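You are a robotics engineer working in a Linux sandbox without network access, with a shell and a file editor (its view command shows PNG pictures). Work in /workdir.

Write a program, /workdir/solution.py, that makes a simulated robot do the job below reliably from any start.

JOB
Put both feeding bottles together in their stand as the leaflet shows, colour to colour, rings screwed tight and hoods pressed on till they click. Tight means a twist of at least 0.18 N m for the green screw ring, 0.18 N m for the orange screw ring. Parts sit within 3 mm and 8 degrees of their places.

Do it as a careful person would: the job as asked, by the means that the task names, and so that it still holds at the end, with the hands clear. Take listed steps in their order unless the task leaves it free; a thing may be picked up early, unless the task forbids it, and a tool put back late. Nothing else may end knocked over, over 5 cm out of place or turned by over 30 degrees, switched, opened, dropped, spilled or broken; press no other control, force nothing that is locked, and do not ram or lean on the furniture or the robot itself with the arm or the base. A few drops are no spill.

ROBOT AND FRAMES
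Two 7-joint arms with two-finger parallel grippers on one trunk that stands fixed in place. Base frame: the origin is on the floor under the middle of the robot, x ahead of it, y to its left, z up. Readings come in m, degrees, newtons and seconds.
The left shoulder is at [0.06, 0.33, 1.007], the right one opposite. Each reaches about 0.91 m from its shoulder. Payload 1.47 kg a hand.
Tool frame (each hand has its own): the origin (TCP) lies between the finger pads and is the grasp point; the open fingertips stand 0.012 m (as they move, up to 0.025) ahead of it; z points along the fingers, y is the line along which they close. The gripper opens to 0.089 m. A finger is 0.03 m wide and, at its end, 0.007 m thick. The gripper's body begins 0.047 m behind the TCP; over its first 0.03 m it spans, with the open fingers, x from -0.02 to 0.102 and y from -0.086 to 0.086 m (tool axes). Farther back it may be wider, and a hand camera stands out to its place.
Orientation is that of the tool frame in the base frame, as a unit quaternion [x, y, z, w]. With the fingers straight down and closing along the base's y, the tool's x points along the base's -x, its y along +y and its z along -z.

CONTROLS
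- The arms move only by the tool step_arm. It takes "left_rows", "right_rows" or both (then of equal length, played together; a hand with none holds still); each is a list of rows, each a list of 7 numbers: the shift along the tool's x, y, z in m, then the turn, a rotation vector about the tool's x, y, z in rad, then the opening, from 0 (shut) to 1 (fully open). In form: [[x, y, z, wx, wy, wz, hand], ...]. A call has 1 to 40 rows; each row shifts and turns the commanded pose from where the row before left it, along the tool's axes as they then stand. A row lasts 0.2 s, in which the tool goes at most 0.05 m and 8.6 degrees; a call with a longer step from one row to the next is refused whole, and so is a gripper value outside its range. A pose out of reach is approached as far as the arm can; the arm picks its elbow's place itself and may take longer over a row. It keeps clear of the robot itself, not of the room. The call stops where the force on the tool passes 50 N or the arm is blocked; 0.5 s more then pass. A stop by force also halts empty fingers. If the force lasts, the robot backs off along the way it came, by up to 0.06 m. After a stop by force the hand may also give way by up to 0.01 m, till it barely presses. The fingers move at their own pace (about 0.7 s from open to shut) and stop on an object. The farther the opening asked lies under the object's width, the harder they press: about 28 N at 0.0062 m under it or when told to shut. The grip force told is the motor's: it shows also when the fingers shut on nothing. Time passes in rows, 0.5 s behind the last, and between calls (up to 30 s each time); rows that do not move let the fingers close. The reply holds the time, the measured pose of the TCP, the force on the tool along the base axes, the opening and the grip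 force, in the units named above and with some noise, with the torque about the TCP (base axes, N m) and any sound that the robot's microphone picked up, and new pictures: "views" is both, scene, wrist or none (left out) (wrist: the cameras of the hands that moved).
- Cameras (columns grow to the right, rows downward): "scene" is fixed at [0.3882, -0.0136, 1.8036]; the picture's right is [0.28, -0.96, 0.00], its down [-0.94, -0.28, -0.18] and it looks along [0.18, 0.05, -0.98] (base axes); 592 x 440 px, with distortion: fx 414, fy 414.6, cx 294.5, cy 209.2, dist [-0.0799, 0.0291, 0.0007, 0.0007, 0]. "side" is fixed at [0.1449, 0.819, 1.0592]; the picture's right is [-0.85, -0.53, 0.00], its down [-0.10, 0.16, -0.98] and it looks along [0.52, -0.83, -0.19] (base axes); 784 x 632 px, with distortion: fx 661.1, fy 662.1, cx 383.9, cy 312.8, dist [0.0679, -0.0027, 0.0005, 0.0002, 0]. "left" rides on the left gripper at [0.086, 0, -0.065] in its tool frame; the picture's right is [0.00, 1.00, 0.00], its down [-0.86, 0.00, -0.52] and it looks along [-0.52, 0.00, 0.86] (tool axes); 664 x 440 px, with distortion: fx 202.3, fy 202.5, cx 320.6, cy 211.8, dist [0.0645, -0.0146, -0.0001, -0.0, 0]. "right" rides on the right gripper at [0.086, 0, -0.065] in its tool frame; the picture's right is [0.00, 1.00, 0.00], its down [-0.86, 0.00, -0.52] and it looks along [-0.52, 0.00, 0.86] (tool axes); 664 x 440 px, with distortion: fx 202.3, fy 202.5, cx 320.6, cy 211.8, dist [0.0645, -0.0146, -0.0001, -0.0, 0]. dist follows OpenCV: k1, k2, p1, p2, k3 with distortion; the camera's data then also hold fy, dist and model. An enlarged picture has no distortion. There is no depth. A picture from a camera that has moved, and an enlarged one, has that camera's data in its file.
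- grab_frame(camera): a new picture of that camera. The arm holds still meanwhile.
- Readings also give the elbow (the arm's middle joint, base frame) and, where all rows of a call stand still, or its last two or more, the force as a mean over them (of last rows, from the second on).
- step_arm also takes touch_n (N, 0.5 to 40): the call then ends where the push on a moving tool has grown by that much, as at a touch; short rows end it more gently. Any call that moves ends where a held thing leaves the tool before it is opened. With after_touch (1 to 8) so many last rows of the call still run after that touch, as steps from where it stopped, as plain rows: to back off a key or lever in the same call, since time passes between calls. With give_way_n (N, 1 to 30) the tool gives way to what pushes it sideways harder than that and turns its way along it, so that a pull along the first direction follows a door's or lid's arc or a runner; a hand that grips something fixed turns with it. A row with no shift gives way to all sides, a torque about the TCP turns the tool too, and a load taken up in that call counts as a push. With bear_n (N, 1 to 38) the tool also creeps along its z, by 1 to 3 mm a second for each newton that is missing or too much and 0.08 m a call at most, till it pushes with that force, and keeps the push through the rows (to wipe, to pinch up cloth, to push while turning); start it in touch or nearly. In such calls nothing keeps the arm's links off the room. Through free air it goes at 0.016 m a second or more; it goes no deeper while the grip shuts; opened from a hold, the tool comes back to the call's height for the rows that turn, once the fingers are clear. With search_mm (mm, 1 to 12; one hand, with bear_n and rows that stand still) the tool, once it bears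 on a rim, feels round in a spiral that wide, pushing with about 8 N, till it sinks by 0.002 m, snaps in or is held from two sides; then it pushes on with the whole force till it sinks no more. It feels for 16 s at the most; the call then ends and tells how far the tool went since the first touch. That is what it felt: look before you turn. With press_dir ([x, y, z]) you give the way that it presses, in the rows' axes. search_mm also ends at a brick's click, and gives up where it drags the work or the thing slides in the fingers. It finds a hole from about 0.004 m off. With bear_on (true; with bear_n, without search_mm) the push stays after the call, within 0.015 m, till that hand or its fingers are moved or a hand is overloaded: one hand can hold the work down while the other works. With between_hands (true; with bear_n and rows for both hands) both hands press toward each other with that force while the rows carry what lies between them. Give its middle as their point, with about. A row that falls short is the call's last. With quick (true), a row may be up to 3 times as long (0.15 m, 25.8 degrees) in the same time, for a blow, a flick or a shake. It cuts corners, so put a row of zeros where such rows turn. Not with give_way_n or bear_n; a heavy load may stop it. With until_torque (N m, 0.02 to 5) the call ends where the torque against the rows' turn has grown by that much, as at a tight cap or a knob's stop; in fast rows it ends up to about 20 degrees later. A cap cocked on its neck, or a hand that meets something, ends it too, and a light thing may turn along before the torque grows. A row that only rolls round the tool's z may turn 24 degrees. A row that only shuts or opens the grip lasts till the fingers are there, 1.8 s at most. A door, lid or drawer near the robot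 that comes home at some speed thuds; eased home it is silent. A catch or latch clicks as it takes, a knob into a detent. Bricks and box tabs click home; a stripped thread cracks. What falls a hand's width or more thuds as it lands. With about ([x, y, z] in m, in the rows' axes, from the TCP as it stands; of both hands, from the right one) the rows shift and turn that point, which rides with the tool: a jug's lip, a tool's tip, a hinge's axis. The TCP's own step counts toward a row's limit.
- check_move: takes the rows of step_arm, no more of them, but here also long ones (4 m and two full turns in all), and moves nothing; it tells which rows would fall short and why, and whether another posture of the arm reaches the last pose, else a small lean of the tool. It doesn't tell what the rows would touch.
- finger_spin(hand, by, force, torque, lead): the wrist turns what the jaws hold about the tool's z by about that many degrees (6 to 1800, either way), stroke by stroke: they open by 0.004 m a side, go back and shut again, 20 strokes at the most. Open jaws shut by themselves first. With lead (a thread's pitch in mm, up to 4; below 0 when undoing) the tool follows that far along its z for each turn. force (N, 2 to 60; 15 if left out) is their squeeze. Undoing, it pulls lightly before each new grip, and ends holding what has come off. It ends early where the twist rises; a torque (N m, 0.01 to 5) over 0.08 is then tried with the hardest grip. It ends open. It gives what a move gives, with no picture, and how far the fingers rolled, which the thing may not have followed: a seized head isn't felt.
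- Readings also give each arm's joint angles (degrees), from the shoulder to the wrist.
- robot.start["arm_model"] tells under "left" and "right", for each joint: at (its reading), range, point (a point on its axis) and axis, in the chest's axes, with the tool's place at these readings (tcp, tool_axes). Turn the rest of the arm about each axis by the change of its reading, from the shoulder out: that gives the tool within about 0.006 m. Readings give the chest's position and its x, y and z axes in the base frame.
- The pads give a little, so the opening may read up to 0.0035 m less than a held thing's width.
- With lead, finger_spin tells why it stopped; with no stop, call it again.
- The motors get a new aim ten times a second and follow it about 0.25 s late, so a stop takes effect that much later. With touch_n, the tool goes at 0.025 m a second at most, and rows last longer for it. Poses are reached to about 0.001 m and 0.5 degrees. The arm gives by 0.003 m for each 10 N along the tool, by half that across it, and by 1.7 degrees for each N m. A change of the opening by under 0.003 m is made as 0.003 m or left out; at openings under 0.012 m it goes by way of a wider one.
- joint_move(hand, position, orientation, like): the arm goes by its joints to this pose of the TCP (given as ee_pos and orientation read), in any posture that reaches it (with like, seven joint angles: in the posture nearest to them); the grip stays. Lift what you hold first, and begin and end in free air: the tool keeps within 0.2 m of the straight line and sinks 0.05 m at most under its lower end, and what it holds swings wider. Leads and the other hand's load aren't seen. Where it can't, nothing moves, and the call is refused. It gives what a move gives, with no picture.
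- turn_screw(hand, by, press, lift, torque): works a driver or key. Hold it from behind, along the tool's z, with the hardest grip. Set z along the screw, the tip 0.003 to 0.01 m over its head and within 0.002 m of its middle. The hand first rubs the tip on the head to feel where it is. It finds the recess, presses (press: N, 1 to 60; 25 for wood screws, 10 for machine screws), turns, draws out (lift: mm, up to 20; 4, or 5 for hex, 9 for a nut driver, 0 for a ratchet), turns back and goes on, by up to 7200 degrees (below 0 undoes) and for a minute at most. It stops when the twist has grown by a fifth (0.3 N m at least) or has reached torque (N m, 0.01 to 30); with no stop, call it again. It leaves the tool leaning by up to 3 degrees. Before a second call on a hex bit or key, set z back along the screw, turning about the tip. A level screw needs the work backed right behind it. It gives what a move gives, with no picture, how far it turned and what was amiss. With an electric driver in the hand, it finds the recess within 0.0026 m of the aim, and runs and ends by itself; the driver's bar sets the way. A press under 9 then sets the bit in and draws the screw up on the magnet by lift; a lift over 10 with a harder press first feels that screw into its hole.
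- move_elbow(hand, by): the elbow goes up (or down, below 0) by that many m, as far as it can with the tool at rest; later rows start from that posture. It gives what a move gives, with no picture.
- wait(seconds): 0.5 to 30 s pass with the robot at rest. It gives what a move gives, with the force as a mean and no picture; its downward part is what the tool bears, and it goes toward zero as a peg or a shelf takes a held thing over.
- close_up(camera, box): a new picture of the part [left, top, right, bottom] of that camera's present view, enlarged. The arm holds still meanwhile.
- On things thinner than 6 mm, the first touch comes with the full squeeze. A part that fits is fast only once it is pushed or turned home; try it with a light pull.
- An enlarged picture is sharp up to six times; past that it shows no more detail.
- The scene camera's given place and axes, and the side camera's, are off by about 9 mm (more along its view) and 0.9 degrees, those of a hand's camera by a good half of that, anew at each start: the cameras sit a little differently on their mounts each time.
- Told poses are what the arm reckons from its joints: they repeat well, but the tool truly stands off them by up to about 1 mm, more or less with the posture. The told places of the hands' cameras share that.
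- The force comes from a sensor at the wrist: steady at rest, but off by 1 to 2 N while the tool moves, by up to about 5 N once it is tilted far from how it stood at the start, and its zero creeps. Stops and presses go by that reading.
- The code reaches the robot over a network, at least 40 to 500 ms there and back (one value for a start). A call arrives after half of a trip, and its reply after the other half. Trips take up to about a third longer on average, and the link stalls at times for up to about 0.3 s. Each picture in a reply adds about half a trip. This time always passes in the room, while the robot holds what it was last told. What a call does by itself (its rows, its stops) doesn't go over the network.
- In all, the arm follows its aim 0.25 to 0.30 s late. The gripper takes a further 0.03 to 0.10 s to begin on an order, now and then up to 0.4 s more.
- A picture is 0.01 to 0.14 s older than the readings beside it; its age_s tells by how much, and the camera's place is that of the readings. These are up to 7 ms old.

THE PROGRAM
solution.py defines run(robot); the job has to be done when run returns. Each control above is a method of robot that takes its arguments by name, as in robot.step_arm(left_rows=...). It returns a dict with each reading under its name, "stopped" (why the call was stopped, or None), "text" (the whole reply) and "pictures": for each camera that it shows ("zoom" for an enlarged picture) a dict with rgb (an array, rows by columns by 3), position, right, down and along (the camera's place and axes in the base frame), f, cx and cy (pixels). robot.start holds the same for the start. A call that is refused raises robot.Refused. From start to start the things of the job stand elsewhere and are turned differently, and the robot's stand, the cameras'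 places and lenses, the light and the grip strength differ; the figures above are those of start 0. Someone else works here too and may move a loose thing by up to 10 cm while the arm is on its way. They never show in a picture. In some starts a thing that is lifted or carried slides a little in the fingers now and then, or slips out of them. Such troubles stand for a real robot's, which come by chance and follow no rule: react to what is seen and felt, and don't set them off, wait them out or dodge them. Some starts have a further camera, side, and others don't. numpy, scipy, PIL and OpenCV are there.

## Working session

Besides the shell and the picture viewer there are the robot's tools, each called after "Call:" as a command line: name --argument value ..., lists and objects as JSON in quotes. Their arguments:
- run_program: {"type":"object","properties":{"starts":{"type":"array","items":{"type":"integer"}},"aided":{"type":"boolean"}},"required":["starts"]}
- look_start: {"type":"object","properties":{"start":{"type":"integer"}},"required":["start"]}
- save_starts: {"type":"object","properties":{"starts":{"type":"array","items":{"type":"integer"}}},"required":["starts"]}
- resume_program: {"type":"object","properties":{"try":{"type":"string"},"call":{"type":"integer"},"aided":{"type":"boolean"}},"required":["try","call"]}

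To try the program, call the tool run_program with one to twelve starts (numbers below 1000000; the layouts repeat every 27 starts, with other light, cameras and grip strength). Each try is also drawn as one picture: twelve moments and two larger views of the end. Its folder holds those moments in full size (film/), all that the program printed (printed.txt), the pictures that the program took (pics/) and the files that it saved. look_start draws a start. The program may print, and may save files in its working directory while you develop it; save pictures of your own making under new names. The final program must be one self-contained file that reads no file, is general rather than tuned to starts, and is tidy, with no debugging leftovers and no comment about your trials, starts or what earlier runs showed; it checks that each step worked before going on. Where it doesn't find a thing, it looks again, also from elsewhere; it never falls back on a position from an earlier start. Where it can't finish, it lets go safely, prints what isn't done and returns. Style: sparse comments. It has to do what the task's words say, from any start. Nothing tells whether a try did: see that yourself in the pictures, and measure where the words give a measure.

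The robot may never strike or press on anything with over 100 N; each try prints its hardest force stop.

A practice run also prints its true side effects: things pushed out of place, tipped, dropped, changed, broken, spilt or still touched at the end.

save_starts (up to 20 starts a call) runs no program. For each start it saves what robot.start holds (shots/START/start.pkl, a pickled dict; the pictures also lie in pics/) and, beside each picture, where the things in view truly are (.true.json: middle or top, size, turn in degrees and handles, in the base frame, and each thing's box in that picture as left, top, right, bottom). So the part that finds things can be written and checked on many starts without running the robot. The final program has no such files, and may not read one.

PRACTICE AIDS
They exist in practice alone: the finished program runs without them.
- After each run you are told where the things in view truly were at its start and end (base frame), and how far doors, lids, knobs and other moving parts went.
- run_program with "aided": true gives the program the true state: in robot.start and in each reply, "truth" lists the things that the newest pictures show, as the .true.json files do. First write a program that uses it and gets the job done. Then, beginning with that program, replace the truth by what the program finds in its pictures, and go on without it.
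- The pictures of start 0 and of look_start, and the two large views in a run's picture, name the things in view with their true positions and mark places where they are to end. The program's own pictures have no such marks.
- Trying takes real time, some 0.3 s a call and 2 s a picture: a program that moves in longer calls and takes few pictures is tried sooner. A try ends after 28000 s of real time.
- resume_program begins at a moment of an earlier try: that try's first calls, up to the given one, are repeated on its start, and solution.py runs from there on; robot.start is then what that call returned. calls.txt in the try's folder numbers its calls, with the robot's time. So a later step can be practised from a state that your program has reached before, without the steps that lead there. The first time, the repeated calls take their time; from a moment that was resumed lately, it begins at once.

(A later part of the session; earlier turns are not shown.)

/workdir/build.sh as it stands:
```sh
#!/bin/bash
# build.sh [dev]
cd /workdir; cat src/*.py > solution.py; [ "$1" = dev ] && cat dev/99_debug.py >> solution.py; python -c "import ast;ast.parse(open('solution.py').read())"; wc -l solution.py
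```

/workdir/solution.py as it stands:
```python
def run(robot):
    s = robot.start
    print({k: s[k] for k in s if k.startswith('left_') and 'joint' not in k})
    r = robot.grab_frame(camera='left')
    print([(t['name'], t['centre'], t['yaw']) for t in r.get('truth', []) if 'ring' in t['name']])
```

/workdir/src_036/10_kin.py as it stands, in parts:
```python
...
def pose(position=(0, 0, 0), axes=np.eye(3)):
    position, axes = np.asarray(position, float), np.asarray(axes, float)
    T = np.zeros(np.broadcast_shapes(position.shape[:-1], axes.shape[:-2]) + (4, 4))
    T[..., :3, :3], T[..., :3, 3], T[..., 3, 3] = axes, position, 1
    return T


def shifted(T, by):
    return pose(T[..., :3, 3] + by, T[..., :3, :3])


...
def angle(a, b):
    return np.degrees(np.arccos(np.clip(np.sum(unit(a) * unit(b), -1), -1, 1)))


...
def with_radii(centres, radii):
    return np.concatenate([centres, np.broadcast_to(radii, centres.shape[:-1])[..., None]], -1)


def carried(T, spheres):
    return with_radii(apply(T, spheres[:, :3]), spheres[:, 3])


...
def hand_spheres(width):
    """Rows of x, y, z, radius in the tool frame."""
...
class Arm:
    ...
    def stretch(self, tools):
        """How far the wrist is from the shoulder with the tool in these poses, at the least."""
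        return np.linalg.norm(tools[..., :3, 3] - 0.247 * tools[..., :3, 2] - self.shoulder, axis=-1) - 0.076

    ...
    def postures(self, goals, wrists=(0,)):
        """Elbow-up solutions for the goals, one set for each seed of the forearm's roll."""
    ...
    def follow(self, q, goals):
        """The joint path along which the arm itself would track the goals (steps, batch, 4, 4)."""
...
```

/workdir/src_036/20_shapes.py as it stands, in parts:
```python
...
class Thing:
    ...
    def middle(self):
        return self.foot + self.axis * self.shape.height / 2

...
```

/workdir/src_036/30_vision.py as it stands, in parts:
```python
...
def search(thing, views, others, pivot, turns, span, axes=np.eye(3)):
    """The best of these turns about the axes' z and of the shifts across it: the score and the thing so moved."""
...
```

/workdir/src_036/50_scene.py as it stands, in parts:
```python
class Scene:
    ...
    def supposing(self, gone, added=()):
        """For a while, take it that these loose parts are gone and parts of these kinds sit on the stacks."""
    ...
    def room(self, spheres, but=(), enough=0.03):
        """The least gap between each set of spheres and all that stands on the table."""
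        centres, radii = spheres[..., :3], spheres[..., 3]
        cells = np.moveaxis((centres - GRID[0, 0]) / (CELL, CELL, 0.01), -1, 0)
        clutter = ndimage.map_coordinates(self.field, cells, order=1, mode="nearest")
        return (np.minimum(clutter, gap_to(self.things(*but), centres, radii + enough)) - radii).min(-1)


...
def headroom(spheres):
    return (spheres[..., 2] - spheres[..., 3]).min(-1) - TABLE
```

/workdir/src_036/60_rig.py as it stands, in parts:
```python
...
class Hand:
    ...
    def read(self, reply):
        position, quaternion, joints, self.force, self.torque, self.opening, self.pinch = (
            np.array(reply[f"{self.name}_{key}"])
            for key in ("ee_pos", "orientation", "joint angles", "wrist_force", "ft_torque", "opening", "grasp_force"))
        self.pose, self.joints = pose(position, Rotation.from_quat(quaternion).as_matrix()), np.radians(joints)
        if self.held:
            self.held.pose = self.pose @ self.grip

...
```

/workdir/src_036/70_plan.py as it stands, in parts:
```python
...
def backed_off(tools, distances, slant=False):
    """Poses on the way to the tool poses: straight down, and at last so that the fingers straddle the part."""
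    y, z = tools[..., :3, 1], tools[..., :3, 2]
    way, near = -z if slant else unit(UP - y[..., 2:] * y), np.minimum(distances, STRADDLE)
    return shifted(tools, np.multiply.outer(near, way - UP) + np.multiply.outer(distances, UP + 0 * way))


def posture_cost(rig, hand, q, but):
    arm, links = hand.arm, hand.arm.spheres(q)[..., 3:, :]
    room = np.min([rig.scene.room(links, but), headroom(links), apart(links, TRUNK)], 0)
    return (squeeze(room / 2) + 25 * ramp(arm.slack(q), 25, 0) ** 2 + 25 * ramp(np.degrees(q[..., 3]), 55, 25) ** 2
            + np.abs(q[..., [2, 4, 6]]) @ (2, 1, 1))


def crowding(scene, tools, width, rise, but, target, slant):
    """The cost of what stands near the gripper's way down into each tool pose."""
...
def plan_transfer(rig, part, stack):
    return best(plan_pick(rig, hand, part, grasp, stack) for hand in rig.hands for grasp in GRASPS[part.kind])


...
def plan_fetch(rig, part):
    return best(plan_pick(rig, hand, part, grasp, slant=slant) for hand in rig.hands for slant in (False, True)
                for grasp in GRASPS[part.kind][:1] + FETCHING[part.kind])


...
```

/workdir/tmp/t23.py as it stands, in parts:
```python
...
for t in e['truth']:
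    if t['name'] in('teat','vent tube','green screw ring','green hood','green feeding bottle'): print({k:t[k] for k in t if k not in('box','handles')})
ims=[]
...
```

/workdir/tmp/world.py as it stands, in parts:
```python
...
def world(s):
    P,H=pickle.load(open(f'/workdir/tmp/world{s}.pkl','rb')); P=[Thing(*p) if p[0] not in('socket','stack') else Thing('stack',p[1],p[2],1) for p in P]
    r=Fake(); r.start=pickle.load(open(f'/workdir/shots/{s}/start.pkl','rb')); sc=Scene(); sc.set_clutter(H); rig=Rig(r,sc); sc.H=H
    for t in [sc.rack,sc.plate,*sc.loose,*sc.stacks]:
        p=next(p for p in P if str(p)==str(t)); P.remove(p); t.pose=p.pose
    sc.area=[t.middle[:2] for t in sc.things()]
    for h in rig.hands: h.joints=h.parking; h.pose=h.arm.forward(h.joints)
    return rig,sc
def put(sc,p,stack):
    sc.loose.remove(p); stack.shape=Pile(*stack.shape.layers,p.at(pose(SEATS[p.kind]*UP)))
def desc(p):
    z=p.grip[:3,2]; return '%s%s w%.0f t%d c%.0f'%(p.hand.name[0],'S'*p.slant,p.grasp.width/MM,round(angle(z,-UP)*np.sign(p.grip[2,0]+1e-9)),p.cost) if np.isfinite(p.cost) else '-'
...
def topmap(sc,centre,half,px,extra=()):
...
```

```bash
cd /workdir && ./build.sh && cat tmp/world.py && cat src/50_scene.py && ls tmp/world*.pkl | tr '\n' ' '
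```

```text
1974 solution.py
exec(open('/workdir/tmp/dev.py').read())
class Fake:
    Refused=KeyError
def world(s):
    P,H=pickle.load(open(f'/workdir/tmp/world{s}.pkl','rb')); P=[Thing(*p) if p[0] not in('socket','stack') else Thing('stack',p[1],p[2],1) for p in P]
    r=Fake(); r.start=pickle.load(open(f'/workdir/shots/{s}/start.pkl','rb')); sc=Scene(); sc.set_clutter(H); rig=Rig(r,sc); sc.H=H
    for t in [sc.rack,sc.plate,*sc.loose,*sc.stacks]:
        p=next(p for p in P if str(p)==str(t)); P.remove(p); t.pose=p.pose
    sc.area=[t.middle[:2] for t in sc.things()]
    for h in rig.hands: h.joints=h.parking; h.pose=h.arm.forward(h.joints)
    return rig,sc
def put(sc,p,stack):
    sc.loose.remove(p); stack.shape=Pile(*stack.shape.layers,p.at(pose(SEATS[p.kind]*UP)))
def desc(p):
    z=p.grip[:3,2]; return '%s%s w%.0f t%d c%.0f'%(p.hand.name[0],'S'*p.slant,p.grasp.width/MM,round(angle(z,-UP)*np.sign(p.grip[2,0]+1e-9)),p.cost) if np.isfinite(p.cost) else '-'
COL=dict(green=(0,170,0),orange=(0,130,255),blue=(255,60,0),tan=(120,190,220),white=(150,150,150))
def topmap(sc,centre,half,px,extra=()):
    k=px/(2*half[1]); h=int(2*half[0]*k)
    r,c=np.mgrid[:h,:px]; P=np.stack([centre[0]+half[0]-r/k,centre[1]+half[1]-c/k],-1)
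    H=ndimage.map_coordinates(sc.H,np.moveaxis((P-GRID[0,0,:2])/CELL,-1,0),order=0)
    im=np.dstack([255-np.clip(H*700+(H>0)*40,0,255)]*2+[255-np.clip(H*300,0,255)]).astype('u1')
    uv=lambda p: np.rint(np.c_[(centre[1]+half[1]-p[:,1])*k,(centre[0]+half[0]-p[:,0])*k]).astype(np.int32)
    for t in sc.things():
        if t.kind=='vent tube':
            for z in np.arange(0,.075,.002):
                rr=np.interp(z,(0,.044,.054,.0589,.059,.062,.0621,.075),(3.5,3.5,16,16,20.5,20.5,10,10))*MM
                a=np.linspace(0,6.3,20); cv2.fillConvexPoly(im,cv2.convexHull(uv(apply(t.pose,np.c_[rr*np.cos(a),rr*np.sin(a),0*a+z]))),COL['blue'])
        elif t.kind=='rack':
            for m,hh in zip(t.shape.middles,t.shape.halves): cv2.polylines(im,[cv2.convexHull(uv(apply(t.pose,m+hh*lattice((-1,1),(-1,1),(-1,1),0)[:,:3])))],True,(0,0,0),1)
        else: cv2.fillConvexPoly(im,cv2.convexHull(uv(apply(t.pose,t.shape.cloud))),COL[t.colour]); cv2.putText(im,{'screw ring':'r','stack':'','plate':''}.get(t.kind,t.kind[0]),(uv(t.middle[None])[0]+(-3,3)).tolist(),0,.35,(0,0,0))
    for S in extra:
        for u,s in zip(uv(S[:,:3]),S): cv2.circle(im,u.tolist(),int(s[3]*k),(200,0,200),1)
    return cv2.copyMakeBorder(im,1,1,1,1,0)
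def grid(ims,cols):
    while len(ims)%cols: ims.append(ims[0]*0)
    cv2.imwrite('/workdir/tmp/a.png',np.vstack([np.hstack(ims[i:i+cols]) for i in range(0,len(ims),cols)]))


class Scene:
    """What is known of the table."""

    def __init__(self):
        self.rack, self.plate = Thing("rack", "white"), Thing("plate", "white")
        self.stacks = [Thing("stack", colour, shape=Pile(Thing("socket", colour, pose()))) for colour in COLOURS]
        self.loose = [Thing(kind, PAINTS.get(kind, colour)) for kind in SEATS for colour in COLOURS]
        self.area = []
        self.set_clutter(np.interp(GRID[..., 0], (0.6, 0.75), (0.19, TALLEST)))

    def missing(self):
        return [thing for thing in self.loose + self.stacks if thing.pose is None]

    def has_stand(self):
        return all(stack.pose is not None for stack in self.stacks)

    def things(self, *but):
        every = [self.rack, self.plate, *self.loose, *self.stacks]
        return [thing for thing in every if thing.pose is not None and thing not in but]

    def set_clutter(self, heights):
        free = np.arange(0, TALLEST + 0.13, 0.01) >= heights[..., None] + np.where(heights > 0, 0.005, 0)[..., None]
        self.field = ndimage.distance_transform_edt(free, sampling=(CELL, CELL, 0.01)).astype(np.float32) - CELL / 2

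    def update(self, views):
        """Check what is known against the pictures, find what is missing, and map the rest."""
        self.plate.pose = None
        for thing in self.things():
            rating, found = max(sightings(thing, views, self.things(thing), [thing.pose]), key=merit, default=(0, None))
            if rating > 0.35:
                thing.pose = found.pose
            else:
                thing.lose()
        if self.rack.pose is None:
            locate([self.rack], views, self.things(), thorough=True)
        locate([thing for thing in self.missing() if thing.last is None], views, self.things())
        locate([stack for stack in self.stacks if stack.pose is None], views, self.things(), thorough=True)
        for stack, twin in (self.stacks, self.stacks[::-1]):
            # A part that has fallen on a stack disguises it, but its twin shows that it has not moved.
            lost = stack.pose is None and stack.last is not None
            if lost and twin.pose is not None and not conflict(stack.at(stack.last), twin):
                stack.pose = stack.last
        locate(self.missing(), views, self.things(), thorough=True)
        if self.has_stand():
            one, other = (stack.foot for stack in self.stacks)
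            self.plate.pose = pose((one + other) / 2, turn(UP, np.degrees(np.arctan2(*(other - one)[1::-1]))))
            self.area += [thing.middle[:2] for thing in self.things()]
        else:
            for stack in self.stacks:
                stack.lose()
        self.set_clutter(clutter_heights(views, self.things()))

    @contextlib.contextmanager
    def supposing(self, gone, added=()):
        """For a while, take it that these loose parts are gone and parts of these kinds sit on the stacks."""
        loose, shapes = self.loose, [stack.shape for stack in self.stacks]
        self.loose = [part for part in loose if part not in gone]
        for stack, kind in itertools.product(self.stacks, added):
            heap(stack, kind)
        try:
            yield
        finally:
            self.loose = loose
            for stack, shape in zip(self.stacks, shapes):
                stack.shape = shape

    def room(self, spheres, but=(), enough=0.03):
        """The least gap between each set of spheres and all that stands on the table."""
        centres, radii = spheres[..., :3], spheres[..., 3]
        cells = np.moveaxis((centres - GRID[0, 0]) / (CELL, CELL, 0.01), -1, 0)
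        clutter = ndimage.map_coordinates(self.field, cells, order=1, mode="nearest")
        return (np.minimum(clutter, gap_to(self.things(*but), centres, radii + enough)) - radii).min(-1)


def heap(stack, kind, sunk=0):
    """Put a part of this kind on top of the stack's model, in place of one that may be there."""
    part = Thing(kind, PAINTS.get(kind, stack.colour), pose((SEATS[kind] - sunk) * UP))
    stack.shape = Pile(*(layer for layer in stack.shape.layers if layer.kind != kind), part)


def headroom(spheres):
    return (spheres[..., 2] - spheres[..., 3]).min(-1) - TABLE
tmp/world0.pkl tmp/world1.pkl tmp/world10.pkl tmp/world11.pkl tmp/world12.pkl tmp/world13.pkl tmp/world14.pkl tmp/world15.pkl tmp/world16.pkl tmp/world17.pkl tmp/world18.pkl tmp/world19.pkl tmp/world2.pkl tmp/world20.pkl tmp/world21.pkl tmp/world22.pkl tmp/world23.pkl tmp/world24.pkl tmp/world25.pkl tmp/world26.pkl tmp/world3.pkl tmp/world4.pkl tmp/world5.pkl tmp/world6.pkl tmp/world7.pkl tmp/world8.pkl tmp/world9.pkl 
```

```bash
cd /workdir && cat src/40_survey.py; cat tmp/t28.py; cat tmp/m.py
```

```text
# ---------------------------------------------------------------- surveying the table

CELL, TALLEST, FRONT, FAINT = 0.005, 0.27, 0.37, 0.15
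GRID = np.dstack(np.meshgrid(np.arange(0.2, 1.15, CELL), np.arange(-0.8, 0.7, CELL), [TABLE], indexing="ij"))


def leaning(shape, degrees):
    """The shape on the table with its axis tilted this far and its weight over the origin."""
    axes = turn(Y, degrees)
    return pose((-axes[0, 2] * shape.balance, 0, TABLE - (shape.cloud @ axes[2]).min()), axes)


def resting_ways(shape):
    """The attitudes in which a shape stays on the table, its base first."""
    if not isinstance(shape, Lathe):
        return [pose((0, 0, TABLE))]
    rim = np.vstack([shape.starts, shape.starts * (-1, 1)])
    leans = []
    for *normal, depth in ConvexHull(rim).equations:
        feet = rim[np.abs(rim @ normal + depth) < 1e-6]
        side = (feet - (0, shape.balance)) @ (-normal[1], normal[0])
        if normal[0] > -1e-6 and side.min() < -2 * MM and side.max() > 2 * MM and np.ptp(side) > 0.2 * shape.height:
            leans.append(abs(np.degrees(np.arctan2(normal[0], -normal[1]))))
    return [leaning(shape, lean) for lean in sorted(leans)]


def wood_colour(view):
    """The commonest colour of the table right before the robot."""
    near = GRID[(np.abs(GRID[..., :2] - (0.48, -0.03)) < (0.1, 0.25)).all(-1)]
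    return np.median(chroma(sample(view.image, view.project(near[view.frames(near)]))), 0)


def best_views(views, point, count):
    framed = [view for view in views if view.frames(point + lattice(*[(-0.02, 0.02)] * 3, 0)[:, :3]).all()]
    return sorted(framed, key=lambda view: np.linalg.norm(view.eye - point))[:count]


def blobs(views, thing, count):
    """Places on the table over which the thing's main paint gathers in all views."""
    points = GRID + UP * (thing.centre[2] - TABLE)
    paint = "white" if thing.kind == "bottle" else thing.colour
    framed = [view.frames(points) for view in views]
    total = sum(seen * view.tint(points, paint) for view, seen in zip(views, framed))
    cover, size = (total / np.maximum(sum(framed), 1.3)) ** 2, min(thing.shape.radius, 0.045) / CELL
    score = ndimage.uniform_filter(cover, int(2 * size)) - 1.3 * ndimage.uniform_filter(cover, int(3.5 * size))
    score = ndimage.gaussian_filter(score, 1)
    peaks = (score == ndimage.maximum_filter(score, 9)) & (score > 0.01) & (np.hypot(*GRID.T[:2]).T < 1)
    return GRID[peaks][np.argsort(-score[peaks])[:count]] - UP * TABLE


def sweep(views, thing, count):
    """Places on the table at which the thing's outline shows, whatever the light does to its colour."""
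    steps, found = np.arange(-15, 15) * 2 * MM, []
    shifts = lattice(steps, steps, [0], 0)[:, :3]
    for place in lattice(np.arange(0.36, 0.95, 0.06), np.arange(-0.54, 0.55, 0.06), [0], 0)[:, :3]:
        near = best_views(views, thing.middle + place, 3)
        if len(near) > 1:
            scores = contour(thing.at(shifted(thing.pose, place)), near, [], shifts)
            found.append((scores.max(), place + shifts[scores.argmax()]))
    return [place for _, place in sorted(found, key=merit, reverse=True)[:count]]


def settle(thing, views, others, span):
    """Search round the thing's place on the table, coarsely first; the score and the thing so moved."""
    turning = thing.kind == "rack" or abs(thing.axis[2]) < 0.99
    for turns in (range(-84, 85, 12), (-8, -4, 0, 4, 8), (-2, 0, 2)):
        score, thing = search(thing, views, others, thing.centre, turns if turning else [0], span)
        span /= 3.5
        if score < FAINT:
            break
    return score, thing


def refine(thing, views, others, spread=3):
    """Fit a thing that rests on the table; one that lies may also turn and rock."""
    lying = abs(thing.axis[2]) < 0.9999
    return fit_thing(thing, views, others, (spread, spread, 2, 5, 5, 5) if lying else (spread, spread, 0, 0, 0, 0))


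def rated(thing, support, views, others):
    """One figure for colours and edges, and the thing; what few views show may be a picture on a leaflet."""
    edges = contour(thing, views, others)[0]
    garish = np.mean([view.tint(thing.cloud, "garish") for view in views])
    likeness = max(match(thing, views, others)[0], 0.5 * ramp(edges, 0.65, 0.85) * ramp(garish, 0.2, 0.06))
    return np.sqrt(likeness) * support ** 2 * ramp(edges, 0, 0.55) * min(1, (1 + len(views)) / 4), thing


def sightings(thing, views, known, guesses):
    """The places near the guessed poses where the thing may rest, each with a rating."""
    found = []
    for guess in map(thing.at, guesses):
        near = best_views(views, guess.middle, 4)
        if near and not any(overlap(guess, other) for other in known):
            score, settled = settle(guess, near, known, 0.018)
            if thing.kind == "rack":
                found.append((max(score, 0) ** 4.5 * min(1, (1 + len(near)) / 4), settled))
                continue
            for trial, likely in ((settled, score > FAINT), (guess, contour(guess, near, known)[0] > 0.3)):
                if likely:
                    found.append(rated(*refine(trial, near, known), near, known))
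    return found


def seat_pose(part, stack):
    return shifted(stack.pose, SEATS[part.kind] * UP)


def seated(part, stack, within, fall=0):
    miss = part.middle - part.at(seat_pose(part, stack)).middle
    return max(np.hypot(*miss[:2]), miss[2] - fall, -miss[2] / 2) < within and angle(part.axis, UP) < 2 * within / MM


def next_kind(stack):
    return [*SEATS, None][len(stack.shape.layers) - 1] if stack.kind == "stack" else None


def tumble(part, views, known, tilts, shifts, upright=0):
    """The part tilted any way by one of these angles and shifted, so that it best covers its colours."""
    best = 0, part
    for tilt in tilts:
        count = int(max(18 * np.sin(np.radians(tilt)), 8 if tilt % 180 else 1))
        for heading in np.linspace(0, 360, count, endpoint=False):
            tilted = about(part.centre, turn(part.pose[:3, :3] @ turn(UP, heading) @ X, tilt)) @ part.pose
            scores = match(part.at(tilted), views, known, shifts) - upright * tilt
            best = max(best, (scores.max(), part.at(shifted(tilted, shifts[scores.argmax()]))), key=merit)
    return best[1]


def perch(part, stack, views, known):
    """The ways in which the part may sit on the stack, seated or askew, each with a rating."""
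    seat = part.at(seat_pose(part, stack))
    near, steps = best_views(views, seat.middle, 4), np.arange(-4, 5) * 3 * MM
    if not near:
        return []
    askew = tumble(seat, near, known, (0, 12, 25, 40), lattice(steps, steps, np.arange(6) * 4 * MM, 0)[:, :3], 0.002)
    return [rated(*fit_thing(trial, near, known, (3, 3, 3, 6, 6, 0)), near, known) for trial in (seat, askew)]


def lodgings(part, views, known):
    """The ways in which a fallen part may have lodged on or against other things, each with a rating."""
    shifts, found = lattice(*[np.arange(-3, 4) * MM] * 3, 0)[:, :3], []
    for height in (0.018, 0.05, 0.085):
        level = pose((0, 0, TABLE + height - part.shape.balance))
        guesses = [part.at(shifted(level, place)) for place in blobs(views, part.at(level), 8)]
        for guess in [guess for guess in guesses if not any(overlap(guess, other) for other in known)][:3]:
            if near := best_views(views, guess.middle, 3):
                for tilts, step in ((range(0, 181, 20), 5), ((0, 8, 16), 2), ((0, 4, 8), 1)):
                    guess = tumble(guess, near, known, tilts, step * shifts)
                guess, support = fit_thing(guess, near, known, (2, 2, 2, 5, 5, 5))
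                if min(gap_to(known, guess.cloud, 0).min(), guess.cloud[:, 2].min() - TABLE) > -2.5 * MM:
                    found.append(rated(guess, 0.9 * support, near, known))
    return found


def overlap(thing, other):
    spacing = np.linalg.norm((thing.middle - other.middle)[:2])
    if thing.kind != other.kind == "stack":
        return spacing < 0.036 and thing.cloud[:, 2].min() < TABLE + 0.007
    return spacing < 0.022


def conflict(thing, other):
    if thing.kind == other.kind == "stack":
        return abs(np.linalg.norm(thing.foot - other.foot) - SPACING) > 7 * MM
    return overlap(thing, other)


def locate(wanted, views, known, thorough=False):
    """Give the wanted things the best-rated places still free; if thorough, also toppled or discoloured."""
    known, found = list(known), []

    def suits(trial, thing):
        return thing.pose is None and str(thing) == str(trial) and not any(conflict(trial, other) for other in known)

    for thing in {str(thing): thing for thing in wanted}.values():
        # A vent tube rocks on its flange, and may be propped up by a neighbour.
        propped = [leaning(thing.shape, lean) for lean in (88, 102) if thing.kind == "vent tube"]
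        ways = resting_ways(thing.shape)[:None if thorough else 1] + propped
        ways += [pose(axes=turn(UP, 180)) @ way for way in ways if abs(way[2, 2]) < 0.99]
        guesses = [shifted(way, place) for way in ways for place in blobs(views, thing.at(way), 10)]
        if thorough and thing.kind not in ("rack", "vent tube"):
            guesses += [shifted(ways[0], place) for place in sweep(views, thing.at(ways[0]), 12)]
        found += sightings(thing, views, known, guesses)
    for thing in wanted:
        if thing.last is not None:
            steps = np.arange(-3, 4) * 0.03 if thing.kind == "stack" else [0]
            found += sightings(thing, views, known, shifted(thing.last, lattice(steps, steps, [0], 0)[:, :3]))
            for stack in known:
                if next_kind(stack) == thing.kind:
                    found += perch(thing, stack, views, known)
            if thing.kind in SEATS and not any(rating > 0.5 and suits(trial, thing) for rating, trial in found):
                found += lodgings(thing, views, known)
    for rating, trial in sorted(found, key=merit, reverse=True):
        thing = next((thing for thing in wanted if suits(trial, thing)), None)
        if thing and rating > (0.18 if thorough else 0.3):
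            thing.pose = trial.pose
            known.append(thing)


def unexplained(view, things):
    """Two maps of the picture: bare wood, and what is neither wood, nor the robot, nor one of the things."""
    taken = np.zeros(view.size[::-1], np.uint8)
    for thing in things:
        outline = cv2.convexHull(np.clip(view.project(thing.cloud), -5e3, 5e3).astype(np.int32))
        cv2.fillConvexPoly(taken, outline, 1)
    for *centre, radius in np.vstack([view.robot, TRUNK]):
        depth = (centre - view.eye) @ view.axes[:, 2]
        if depth > radius:
            middle = view.project(np.array(centre)).astype(int).tolist()
            cv2.circle(taken, middle, int(1.4 * view.f * radius / depth), 1, -1)
    taken = cv2.dilate(taken, np.ones((11, 11), np.uint8)) > 0
    patches, _ = ndimage.label(ndimage.binary_opening(view.paints["wood"] > 102, iterations=2) | taken)
    wood = (patches > 0) & (np.bincount(patches.ravel())[patches] > 8000)
    return np.stack([wood & ~taken, ~wood & ~taken], -1).astype(np.uint8)


def clutter_heights(views, things):
    """How high everything else on the table may stand over each cell of the grid."""
    maps = [unexplained(view, things) for view in views]

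    def filled(cells, level, witnesses):
        points, cells = GRID[cells] + UP * level, cells.copy()
        wood, strange = sum(view.frames(points)[:, None] * sample(found, view.project(points))
                            for view, found in zip(views, maps)).T
        cells[cells] = (wood < 0.5) & (strange > witnesses - 0.5)
        return ndimage.binary_opening(cells, np.ones((3, 3)))

    standing = filled(GRID[..., 0] > FRONT, 0, 2)
    groups, _ = ndimage.label(standing)
    wide = [k for k, box in enumerate(ndimage.find_objects(groups), 1) if (box[1].stop - box[1].start) * CELL > 0.28]
    # The wide ones are leaflets, which lean back from their front edge.
    leaflets = np.maximum.accumulate(np.isin(groups, wide), 0)
    heights = np.minimum(1.75 * CELL * np.cumsum(leaflets, 0), TALLEST)
    standing &= ~leaflets
    for level in np.arange(0.01, TALLEST, 0.01):
        heights[standing] = np.maximum(heights[standing], level)
        overhang = filled(ndimage.binary_dilation(standing, np.ones((3, 3))), level, 2) if level < 0.07 else False
        standing = filled(standing, level, 0) | overhang
    return heights
# first surveys of saved runs: rating of true and of false places
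exec(open('/workdir/tmp/world.py').read())
_s=sightings; LOG=[]
def sightings(thing,*a):
    r=_s(thing,*a); LOG.extend(r); return r
for run in sys.argv[1:]:
    E=load_views(run); S=[]
    for e in E.values():
        if e['T']: break
        S.append(e)
    S=[e for e in S if np.any(e['wood'])][-12:]
    TT=truth_things(alltruth([dict(truth=e['truth']) for e in S],dict(truth=None)))
    sc=Scene(); LOG.clear(); V=[e['make']() for e in S]; sc.update(V); H=clutter_heights(V,sc.things())
    def err(t):
        C=[np.linalg.norm((x.middle-t.middle)[:2]) for x in TT if x.colour==t.colour and x.kind=={'stack':'socket'}.get(t.kind,t.kind)]
        return min(C) if C else 9
    true=collections.defaultdict(float); false=collections.defaultdict(float)
    for r,t in LOG:
        if err(t)<.01: k=(str(t),*np.round(min((x.middle for x in TT),key=lambda m:np.linalg.norm((m-t.middle)[:2]))[:2],3)); true[k]=max(true[k],r)
        elif all(np.linalg.norm((x.middle-t.middle)[:2])>.03 for x in sc.things()) and t.kind!='rack': false[str(t)]=max(false[str(t)],r)
    print(run[-2:],len(V),'miss',[str(t) for t in sc.missing()+[sc.rack] if t.pose is None],'bad',[(str(t),round(err(t),3)) for t in sc.things() if err(t)>.008 and t.kind!='plate'],
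      'low',['%s %.2f'%(k[0],r) for k,r in true.items() if r<.35],'false',['%s %.2f'%(k,r) for k,r in false.items() if r>.17],flush=True)
    pickle.dump(([(t.kind,t.colour,t.pose) for t in sc.things()],H),open(f'/workdir/tmp/world{int(run.split("start")[1])%27}.pkl','wb'))
# m.py RUN [k] : redo the k-th survey of a run offline and draw the map
exec(open('/workdir/tmp/world.py').read())
def surveys(run):
    E=load_views(run); S=[e for e in E.values() if abs(e['pic']['f']-202.3*664/440)<25 and e['tool'][2,3]>1.04]
    return [S[i:i+12] for i in range(0,len(S),12)]
def redo(S):
    sc=Scene(); old=list(S[-1]['T'])
    for t in [sc.rack,*sc.loose,*sc.stacks]:
        p=next((p for p in old if str(p)==str(t)),None)
        if p: old.remove(p); t.pose,t.shape=p.pose,p.shape
    if sc.stacks[0].pose is not None:
        for st in sc.stacks:
            for l in st.shape.layers[1:]: sc.loose.remove(next(t for t in sc.loose if t.pose is None and str(t)==str(l)))
    V=[e['make']() for e in S]; sc.update(V); sc.H=clutter_heights(V,sc.things()); return sc,V
if __name__=='__main__':
    ims=[]
    for a in sys.argv[1:]:
        run,k=(a+':0').split(':')[:2]; S=surveys('*_start'+run)[int(k)]; t0=time.time(); sc,V=redo(S); print(a,S[0]['n'],'%.0fs'%(time.time()-t0),[str(t) for t in sc.missing()])
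        ims.append(topmap(sc,(.66,0),(.4,.65),900))
    grid(ims,2)
```

```bash
cd /workdir && cat > tmp/t70.py <<'E'
exec(open('/workdir/tmp/world.py').read())
rig,sc=world(8)
for kind in ('bottle','vent tube','teat'):
    for st in sc.stacks:
        put(sc,next(p for p in sc.loose if p.kind==kind and p.colour==PAINTS.get(kind,st.colour)),st)
ring=next(p for p in sc.loose if str(p)=='green screw ring')
print(ring.pose[:3,3])
h=rig.hands[0]
for xy in [(.893,.285),(.92,.27),(.94,.27),(.95,.27),(.961,.266),(.961,.35),(.98,.35)]:
    ring.pose=pose((*xy,TABLE))
    print(xy,desc(plan_transfer(rig,ring,sc.stacks[0])),desc(plan_fetch(rig,ring)))
ring.pose=pose((.961,.266,TABLE))
for g in GRASPS['screw ring']+FETCHING['screw ring']:
  for slant in (False,True):
    tools=(ring.pose@g.grips).reshape(-1,4,4); arm=h.arm
    lean = angle(tools[:, :3, 2], -UP)
    u=(lean < 100) & (np.abs(tools[:, 2, 1]) < 0.8) & (arm.stretch(tools) < 0.645)
    n0=u.sum()
    u[u] = headroom(carried(tools[u], hand_spheres(g.width))) > 0
    t=tools[u]
    c=crowding(sc,t,g.width,RISE,[ring],ring,slant)
    way = backed_off(t, RISE * np.linspace(1, 0, 4), slant)
    tops, reached = arm.postures(way[0], WRISTS)
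    path, good = arm.follow(tops, np.tile(way, (1, len(WRISTS), 1, 1)))
    pc=posture_cost(rig,h,path,[ring]).max(0)
    print(slant,n0,u.sum(),'crowd ok',np.isfinite(c).sum(),'reached',reached.sum(),'good',(reached&good).sum(),'posture',(reached&good&np.isfinite(pc)).sum())
    if not slant:
      for k in range(len(t)): print('   lean %.0f head %.0f stretch %.3f crowd %.0f'%(angle(t[k,:3,2],-UP),np.degrees(np.arctan2(t[k,1,2],t[k,0,2])),arm.stretch(t[k]),c[k]),reached.reshape(3,-1)[:,k]*1,good.reshape(3,-1)[:,k]*1,pc.reshape(3,-1)[:,k].round(),np.degrees(path[-1,k]).round())
cv2.imwrite('tmp/a.png',topmap(sc,(.75,.15),(.3,.4),700))
E
python3 tmp/t70.py 2>&1 | cut -c1-170 | head -70
```

```text
[0.89 0.28 0.74]
(0.893, 0.285) l w55 t45 c23 l w55 t45 c13
(0.92, 0.27) - -
(0.94, 0.27) - -
(0.95, 0.27) - -
(0.961, 0.266) - -
(0.961, 0.35) - -
(0.98, 0.35) - -
False 11 4 crowd ok 0 reached 6 good 0 posture 0
   lean 60 head 15 stretch 0.631 crowd inf [0 0 0] [0 0 0] [inf inf inf] [  4. 106. -44.  -3.  -1.  24.  54.]
   lean 60 head 0 stretch 0.616 crowd inf [1 1 1] [0 0 0] [inf inf inf] [  6.  91. -12.  32.  -3.  -2.  17.]
   lean 60 head -15 stretch 0.620 crowd inf [1 1 1] [0 0 0] [inf inf inf] [  8. 106.  26.  -1.  20.  16. -50.]
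   lean 60 head -30 stretch 0.643 crowd inf [0 0 0] [0 0 0] [inf inf inf] [  0. 103.  49.   4.   2.  28. -64.]
True 11 4 crowd ok 0 reached 10 good 0 posture 0
False 128 0 crowd ok 0 reached 0 good 0 posture 0
True 128 0 crowd ok 0 reached 0 good 0 posture 0
```

View /workdir/tmp/a.png

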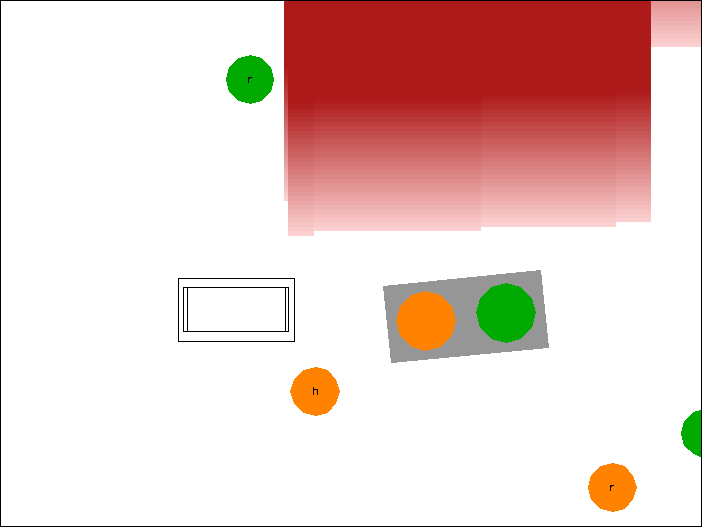

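```bash
cd /workdir && cat > tmp/t71.py <<'E'
import glob,re,sys
for f in sorted(glob.glob('/workdir/runs/03[0-47]_*/printed.txt')):
    L=open(f).read().split('\n'); 
    for i,l in enumerate(L):
        if '> gauge' in l:
            seq=[]
            for m in L[max(0,i-22):i]:
                g=re.search(r'^\s*(\d+)\s+\. step_ (\w) (\d+) .*Tz (-?[\d.]+) op ([\d.]+) ([\d.]+)',m)
                if g and float(g[6])>3: seq.append('%s%s'%('*' if g[3]=='3' else 'g' if g[3]=='2' else '',g[4]))
            print(f.split('/')[3][-3:],' '.join(seq[-9:]))
E
python3 tmp/t71.py | awk '{v=$NF; if (v>0.36 || v<0.27) print}' | head -50; python3 tmp/t71.py | wc -l;  python3 tmp/t71.py | head -5
```

```text
139 g-0.01 g0.02 *-0.01 *0.08 g-0.03 g-0.04 *0.25
143 *0.20 0.26 0.28 0.33 0.37 0.33 g0.07 g0.07 0.51
151 *0.00 g-0.06 g-0.07 *-0.08 *-0.03 *0.12 0.19 0.21 0.26
155 0.01 *-0.01 g-0.09 g-0.07 *0.05 0.12 0.15 0.11 0.25
156 g0.06 *0.03 *0.03 *0.04 *0.04 *0.20 0.29 0.32 0.37
158 *0.23 0.23 0.27 0.33 0.32 0.32 g0.04 g0.04 0.40
166 *-0.03 *-0.02 g-0.06 g-0.06 *0.09 0.12 0.13 0.20 0.24
176 *0.21 0.23 0.29 0.30 0.31 0.29 g0.06 g0.05 0.39
86
132 g-0.04 0.03 0.04 0.06 0.12 0.17 0.20 0.24 0.29
132 g0.01 *0.04 *0.04 *0.05 *0.05 *0.19 0.25 0.28 0.32
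133 g0.01 *0.05 *0.04 *0.03 *0.04 *0.18 0.22 0.24 0.31
133 g0.00 *0.03 *0.04 *0.03 *0.04 *0.20 0.22 0.28 0.31
135 g0.00 g0.00 *0.04 *0.03 *0.05 *0.06 *0.24 0.27 0.32
```

```bash
cd /workdir && cat > tmp/t72.py <<'E'
# random displacements of loose parts: is there still a plan?
exec(open('/workdir/tmp/world.py').read())
half=int(sys.argv[1]); rng=np.random.default_rng(half); out=[]
for s in range(half,27,2):
    rig,sc=world(s)
    for kind in SEATS:
        for st in sc.stacks:
            part=next(p for p in sc.loose if p.kind==kind and p.colour==PAINTS.get(kind,st.colour))
            home=part.pose.copy(); n=0
            for _ in range(60):
                a=rng.uniform(0,2*np.pi); d=rng.uniform(.04,.1)
                part.pose=shifted(home,np.array([d*np.cos(a),d*np.sin(a),0]))
                if sc.room(with_radii(part.cloud,0),[part])<.006 or part.middle[0]<.36 or part.middle[1]>.45: continue
                c=plan_transfer(rig,part,st).cost
                if np.isinf(c): c=plan_fetch(rig,part).cost
                res='ok'
                if np.isinf(c):
                    others=[o for o in sc.loose if o is not part]
                    with sc.supposing(gone=others): res='neighbour' if np.isfinite(plan_fetch(rig,part).cost) else 'NONE'
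                    print(s,part,part.middle.round(3),'reach %.3f'%min(np.linalg.norm(part.middle-h.arm.shoulder) for h in rig.hands),res,flush=True)
                out.append((s,str(part),part.pose.copy(),res)); n+=1
                if n==3: break
            part.pose=home; put(sc,part,st)
pickle.dump(out,open(f'/workdir/tmp/moved{half}.pkl','wb')); print(collections.Counter(o[3] for o in out))
E
export OMP_NUM_THREADS=1 OPENBLAS_NUM_THREADS=1; (timeout 560 python3 tmp/t72.py 0 > tmp/o0.txt 2>&1 &  timeout 560 python3 tmp/t72.py 1 > tmp/o1.txt 2>&1; wait); cat tmp/o0.txt tmp/o1.txt
```

```text
8 green screw ring [0.97 0.27 0.75] reach 0.947 NONE
16 blue vent tube [ 0.81 -0.07  0.75] reach 0.832 NONE
16 green hood [ 0.82 -0.47  0.77] reach 0.811 NONE
Counter({'ok': 417, 'NONE': 3})
11 blue vent tube [0.73 0.29 0.75] reach 0.715 NONE
Counter({'ok': 389, 'NONE': 1})
```

```bash
cd /workdir && ./build.sh && cmp solution.py tmp/solution_036.py && echo identical
```

```text
1974 solution.py
identical
```

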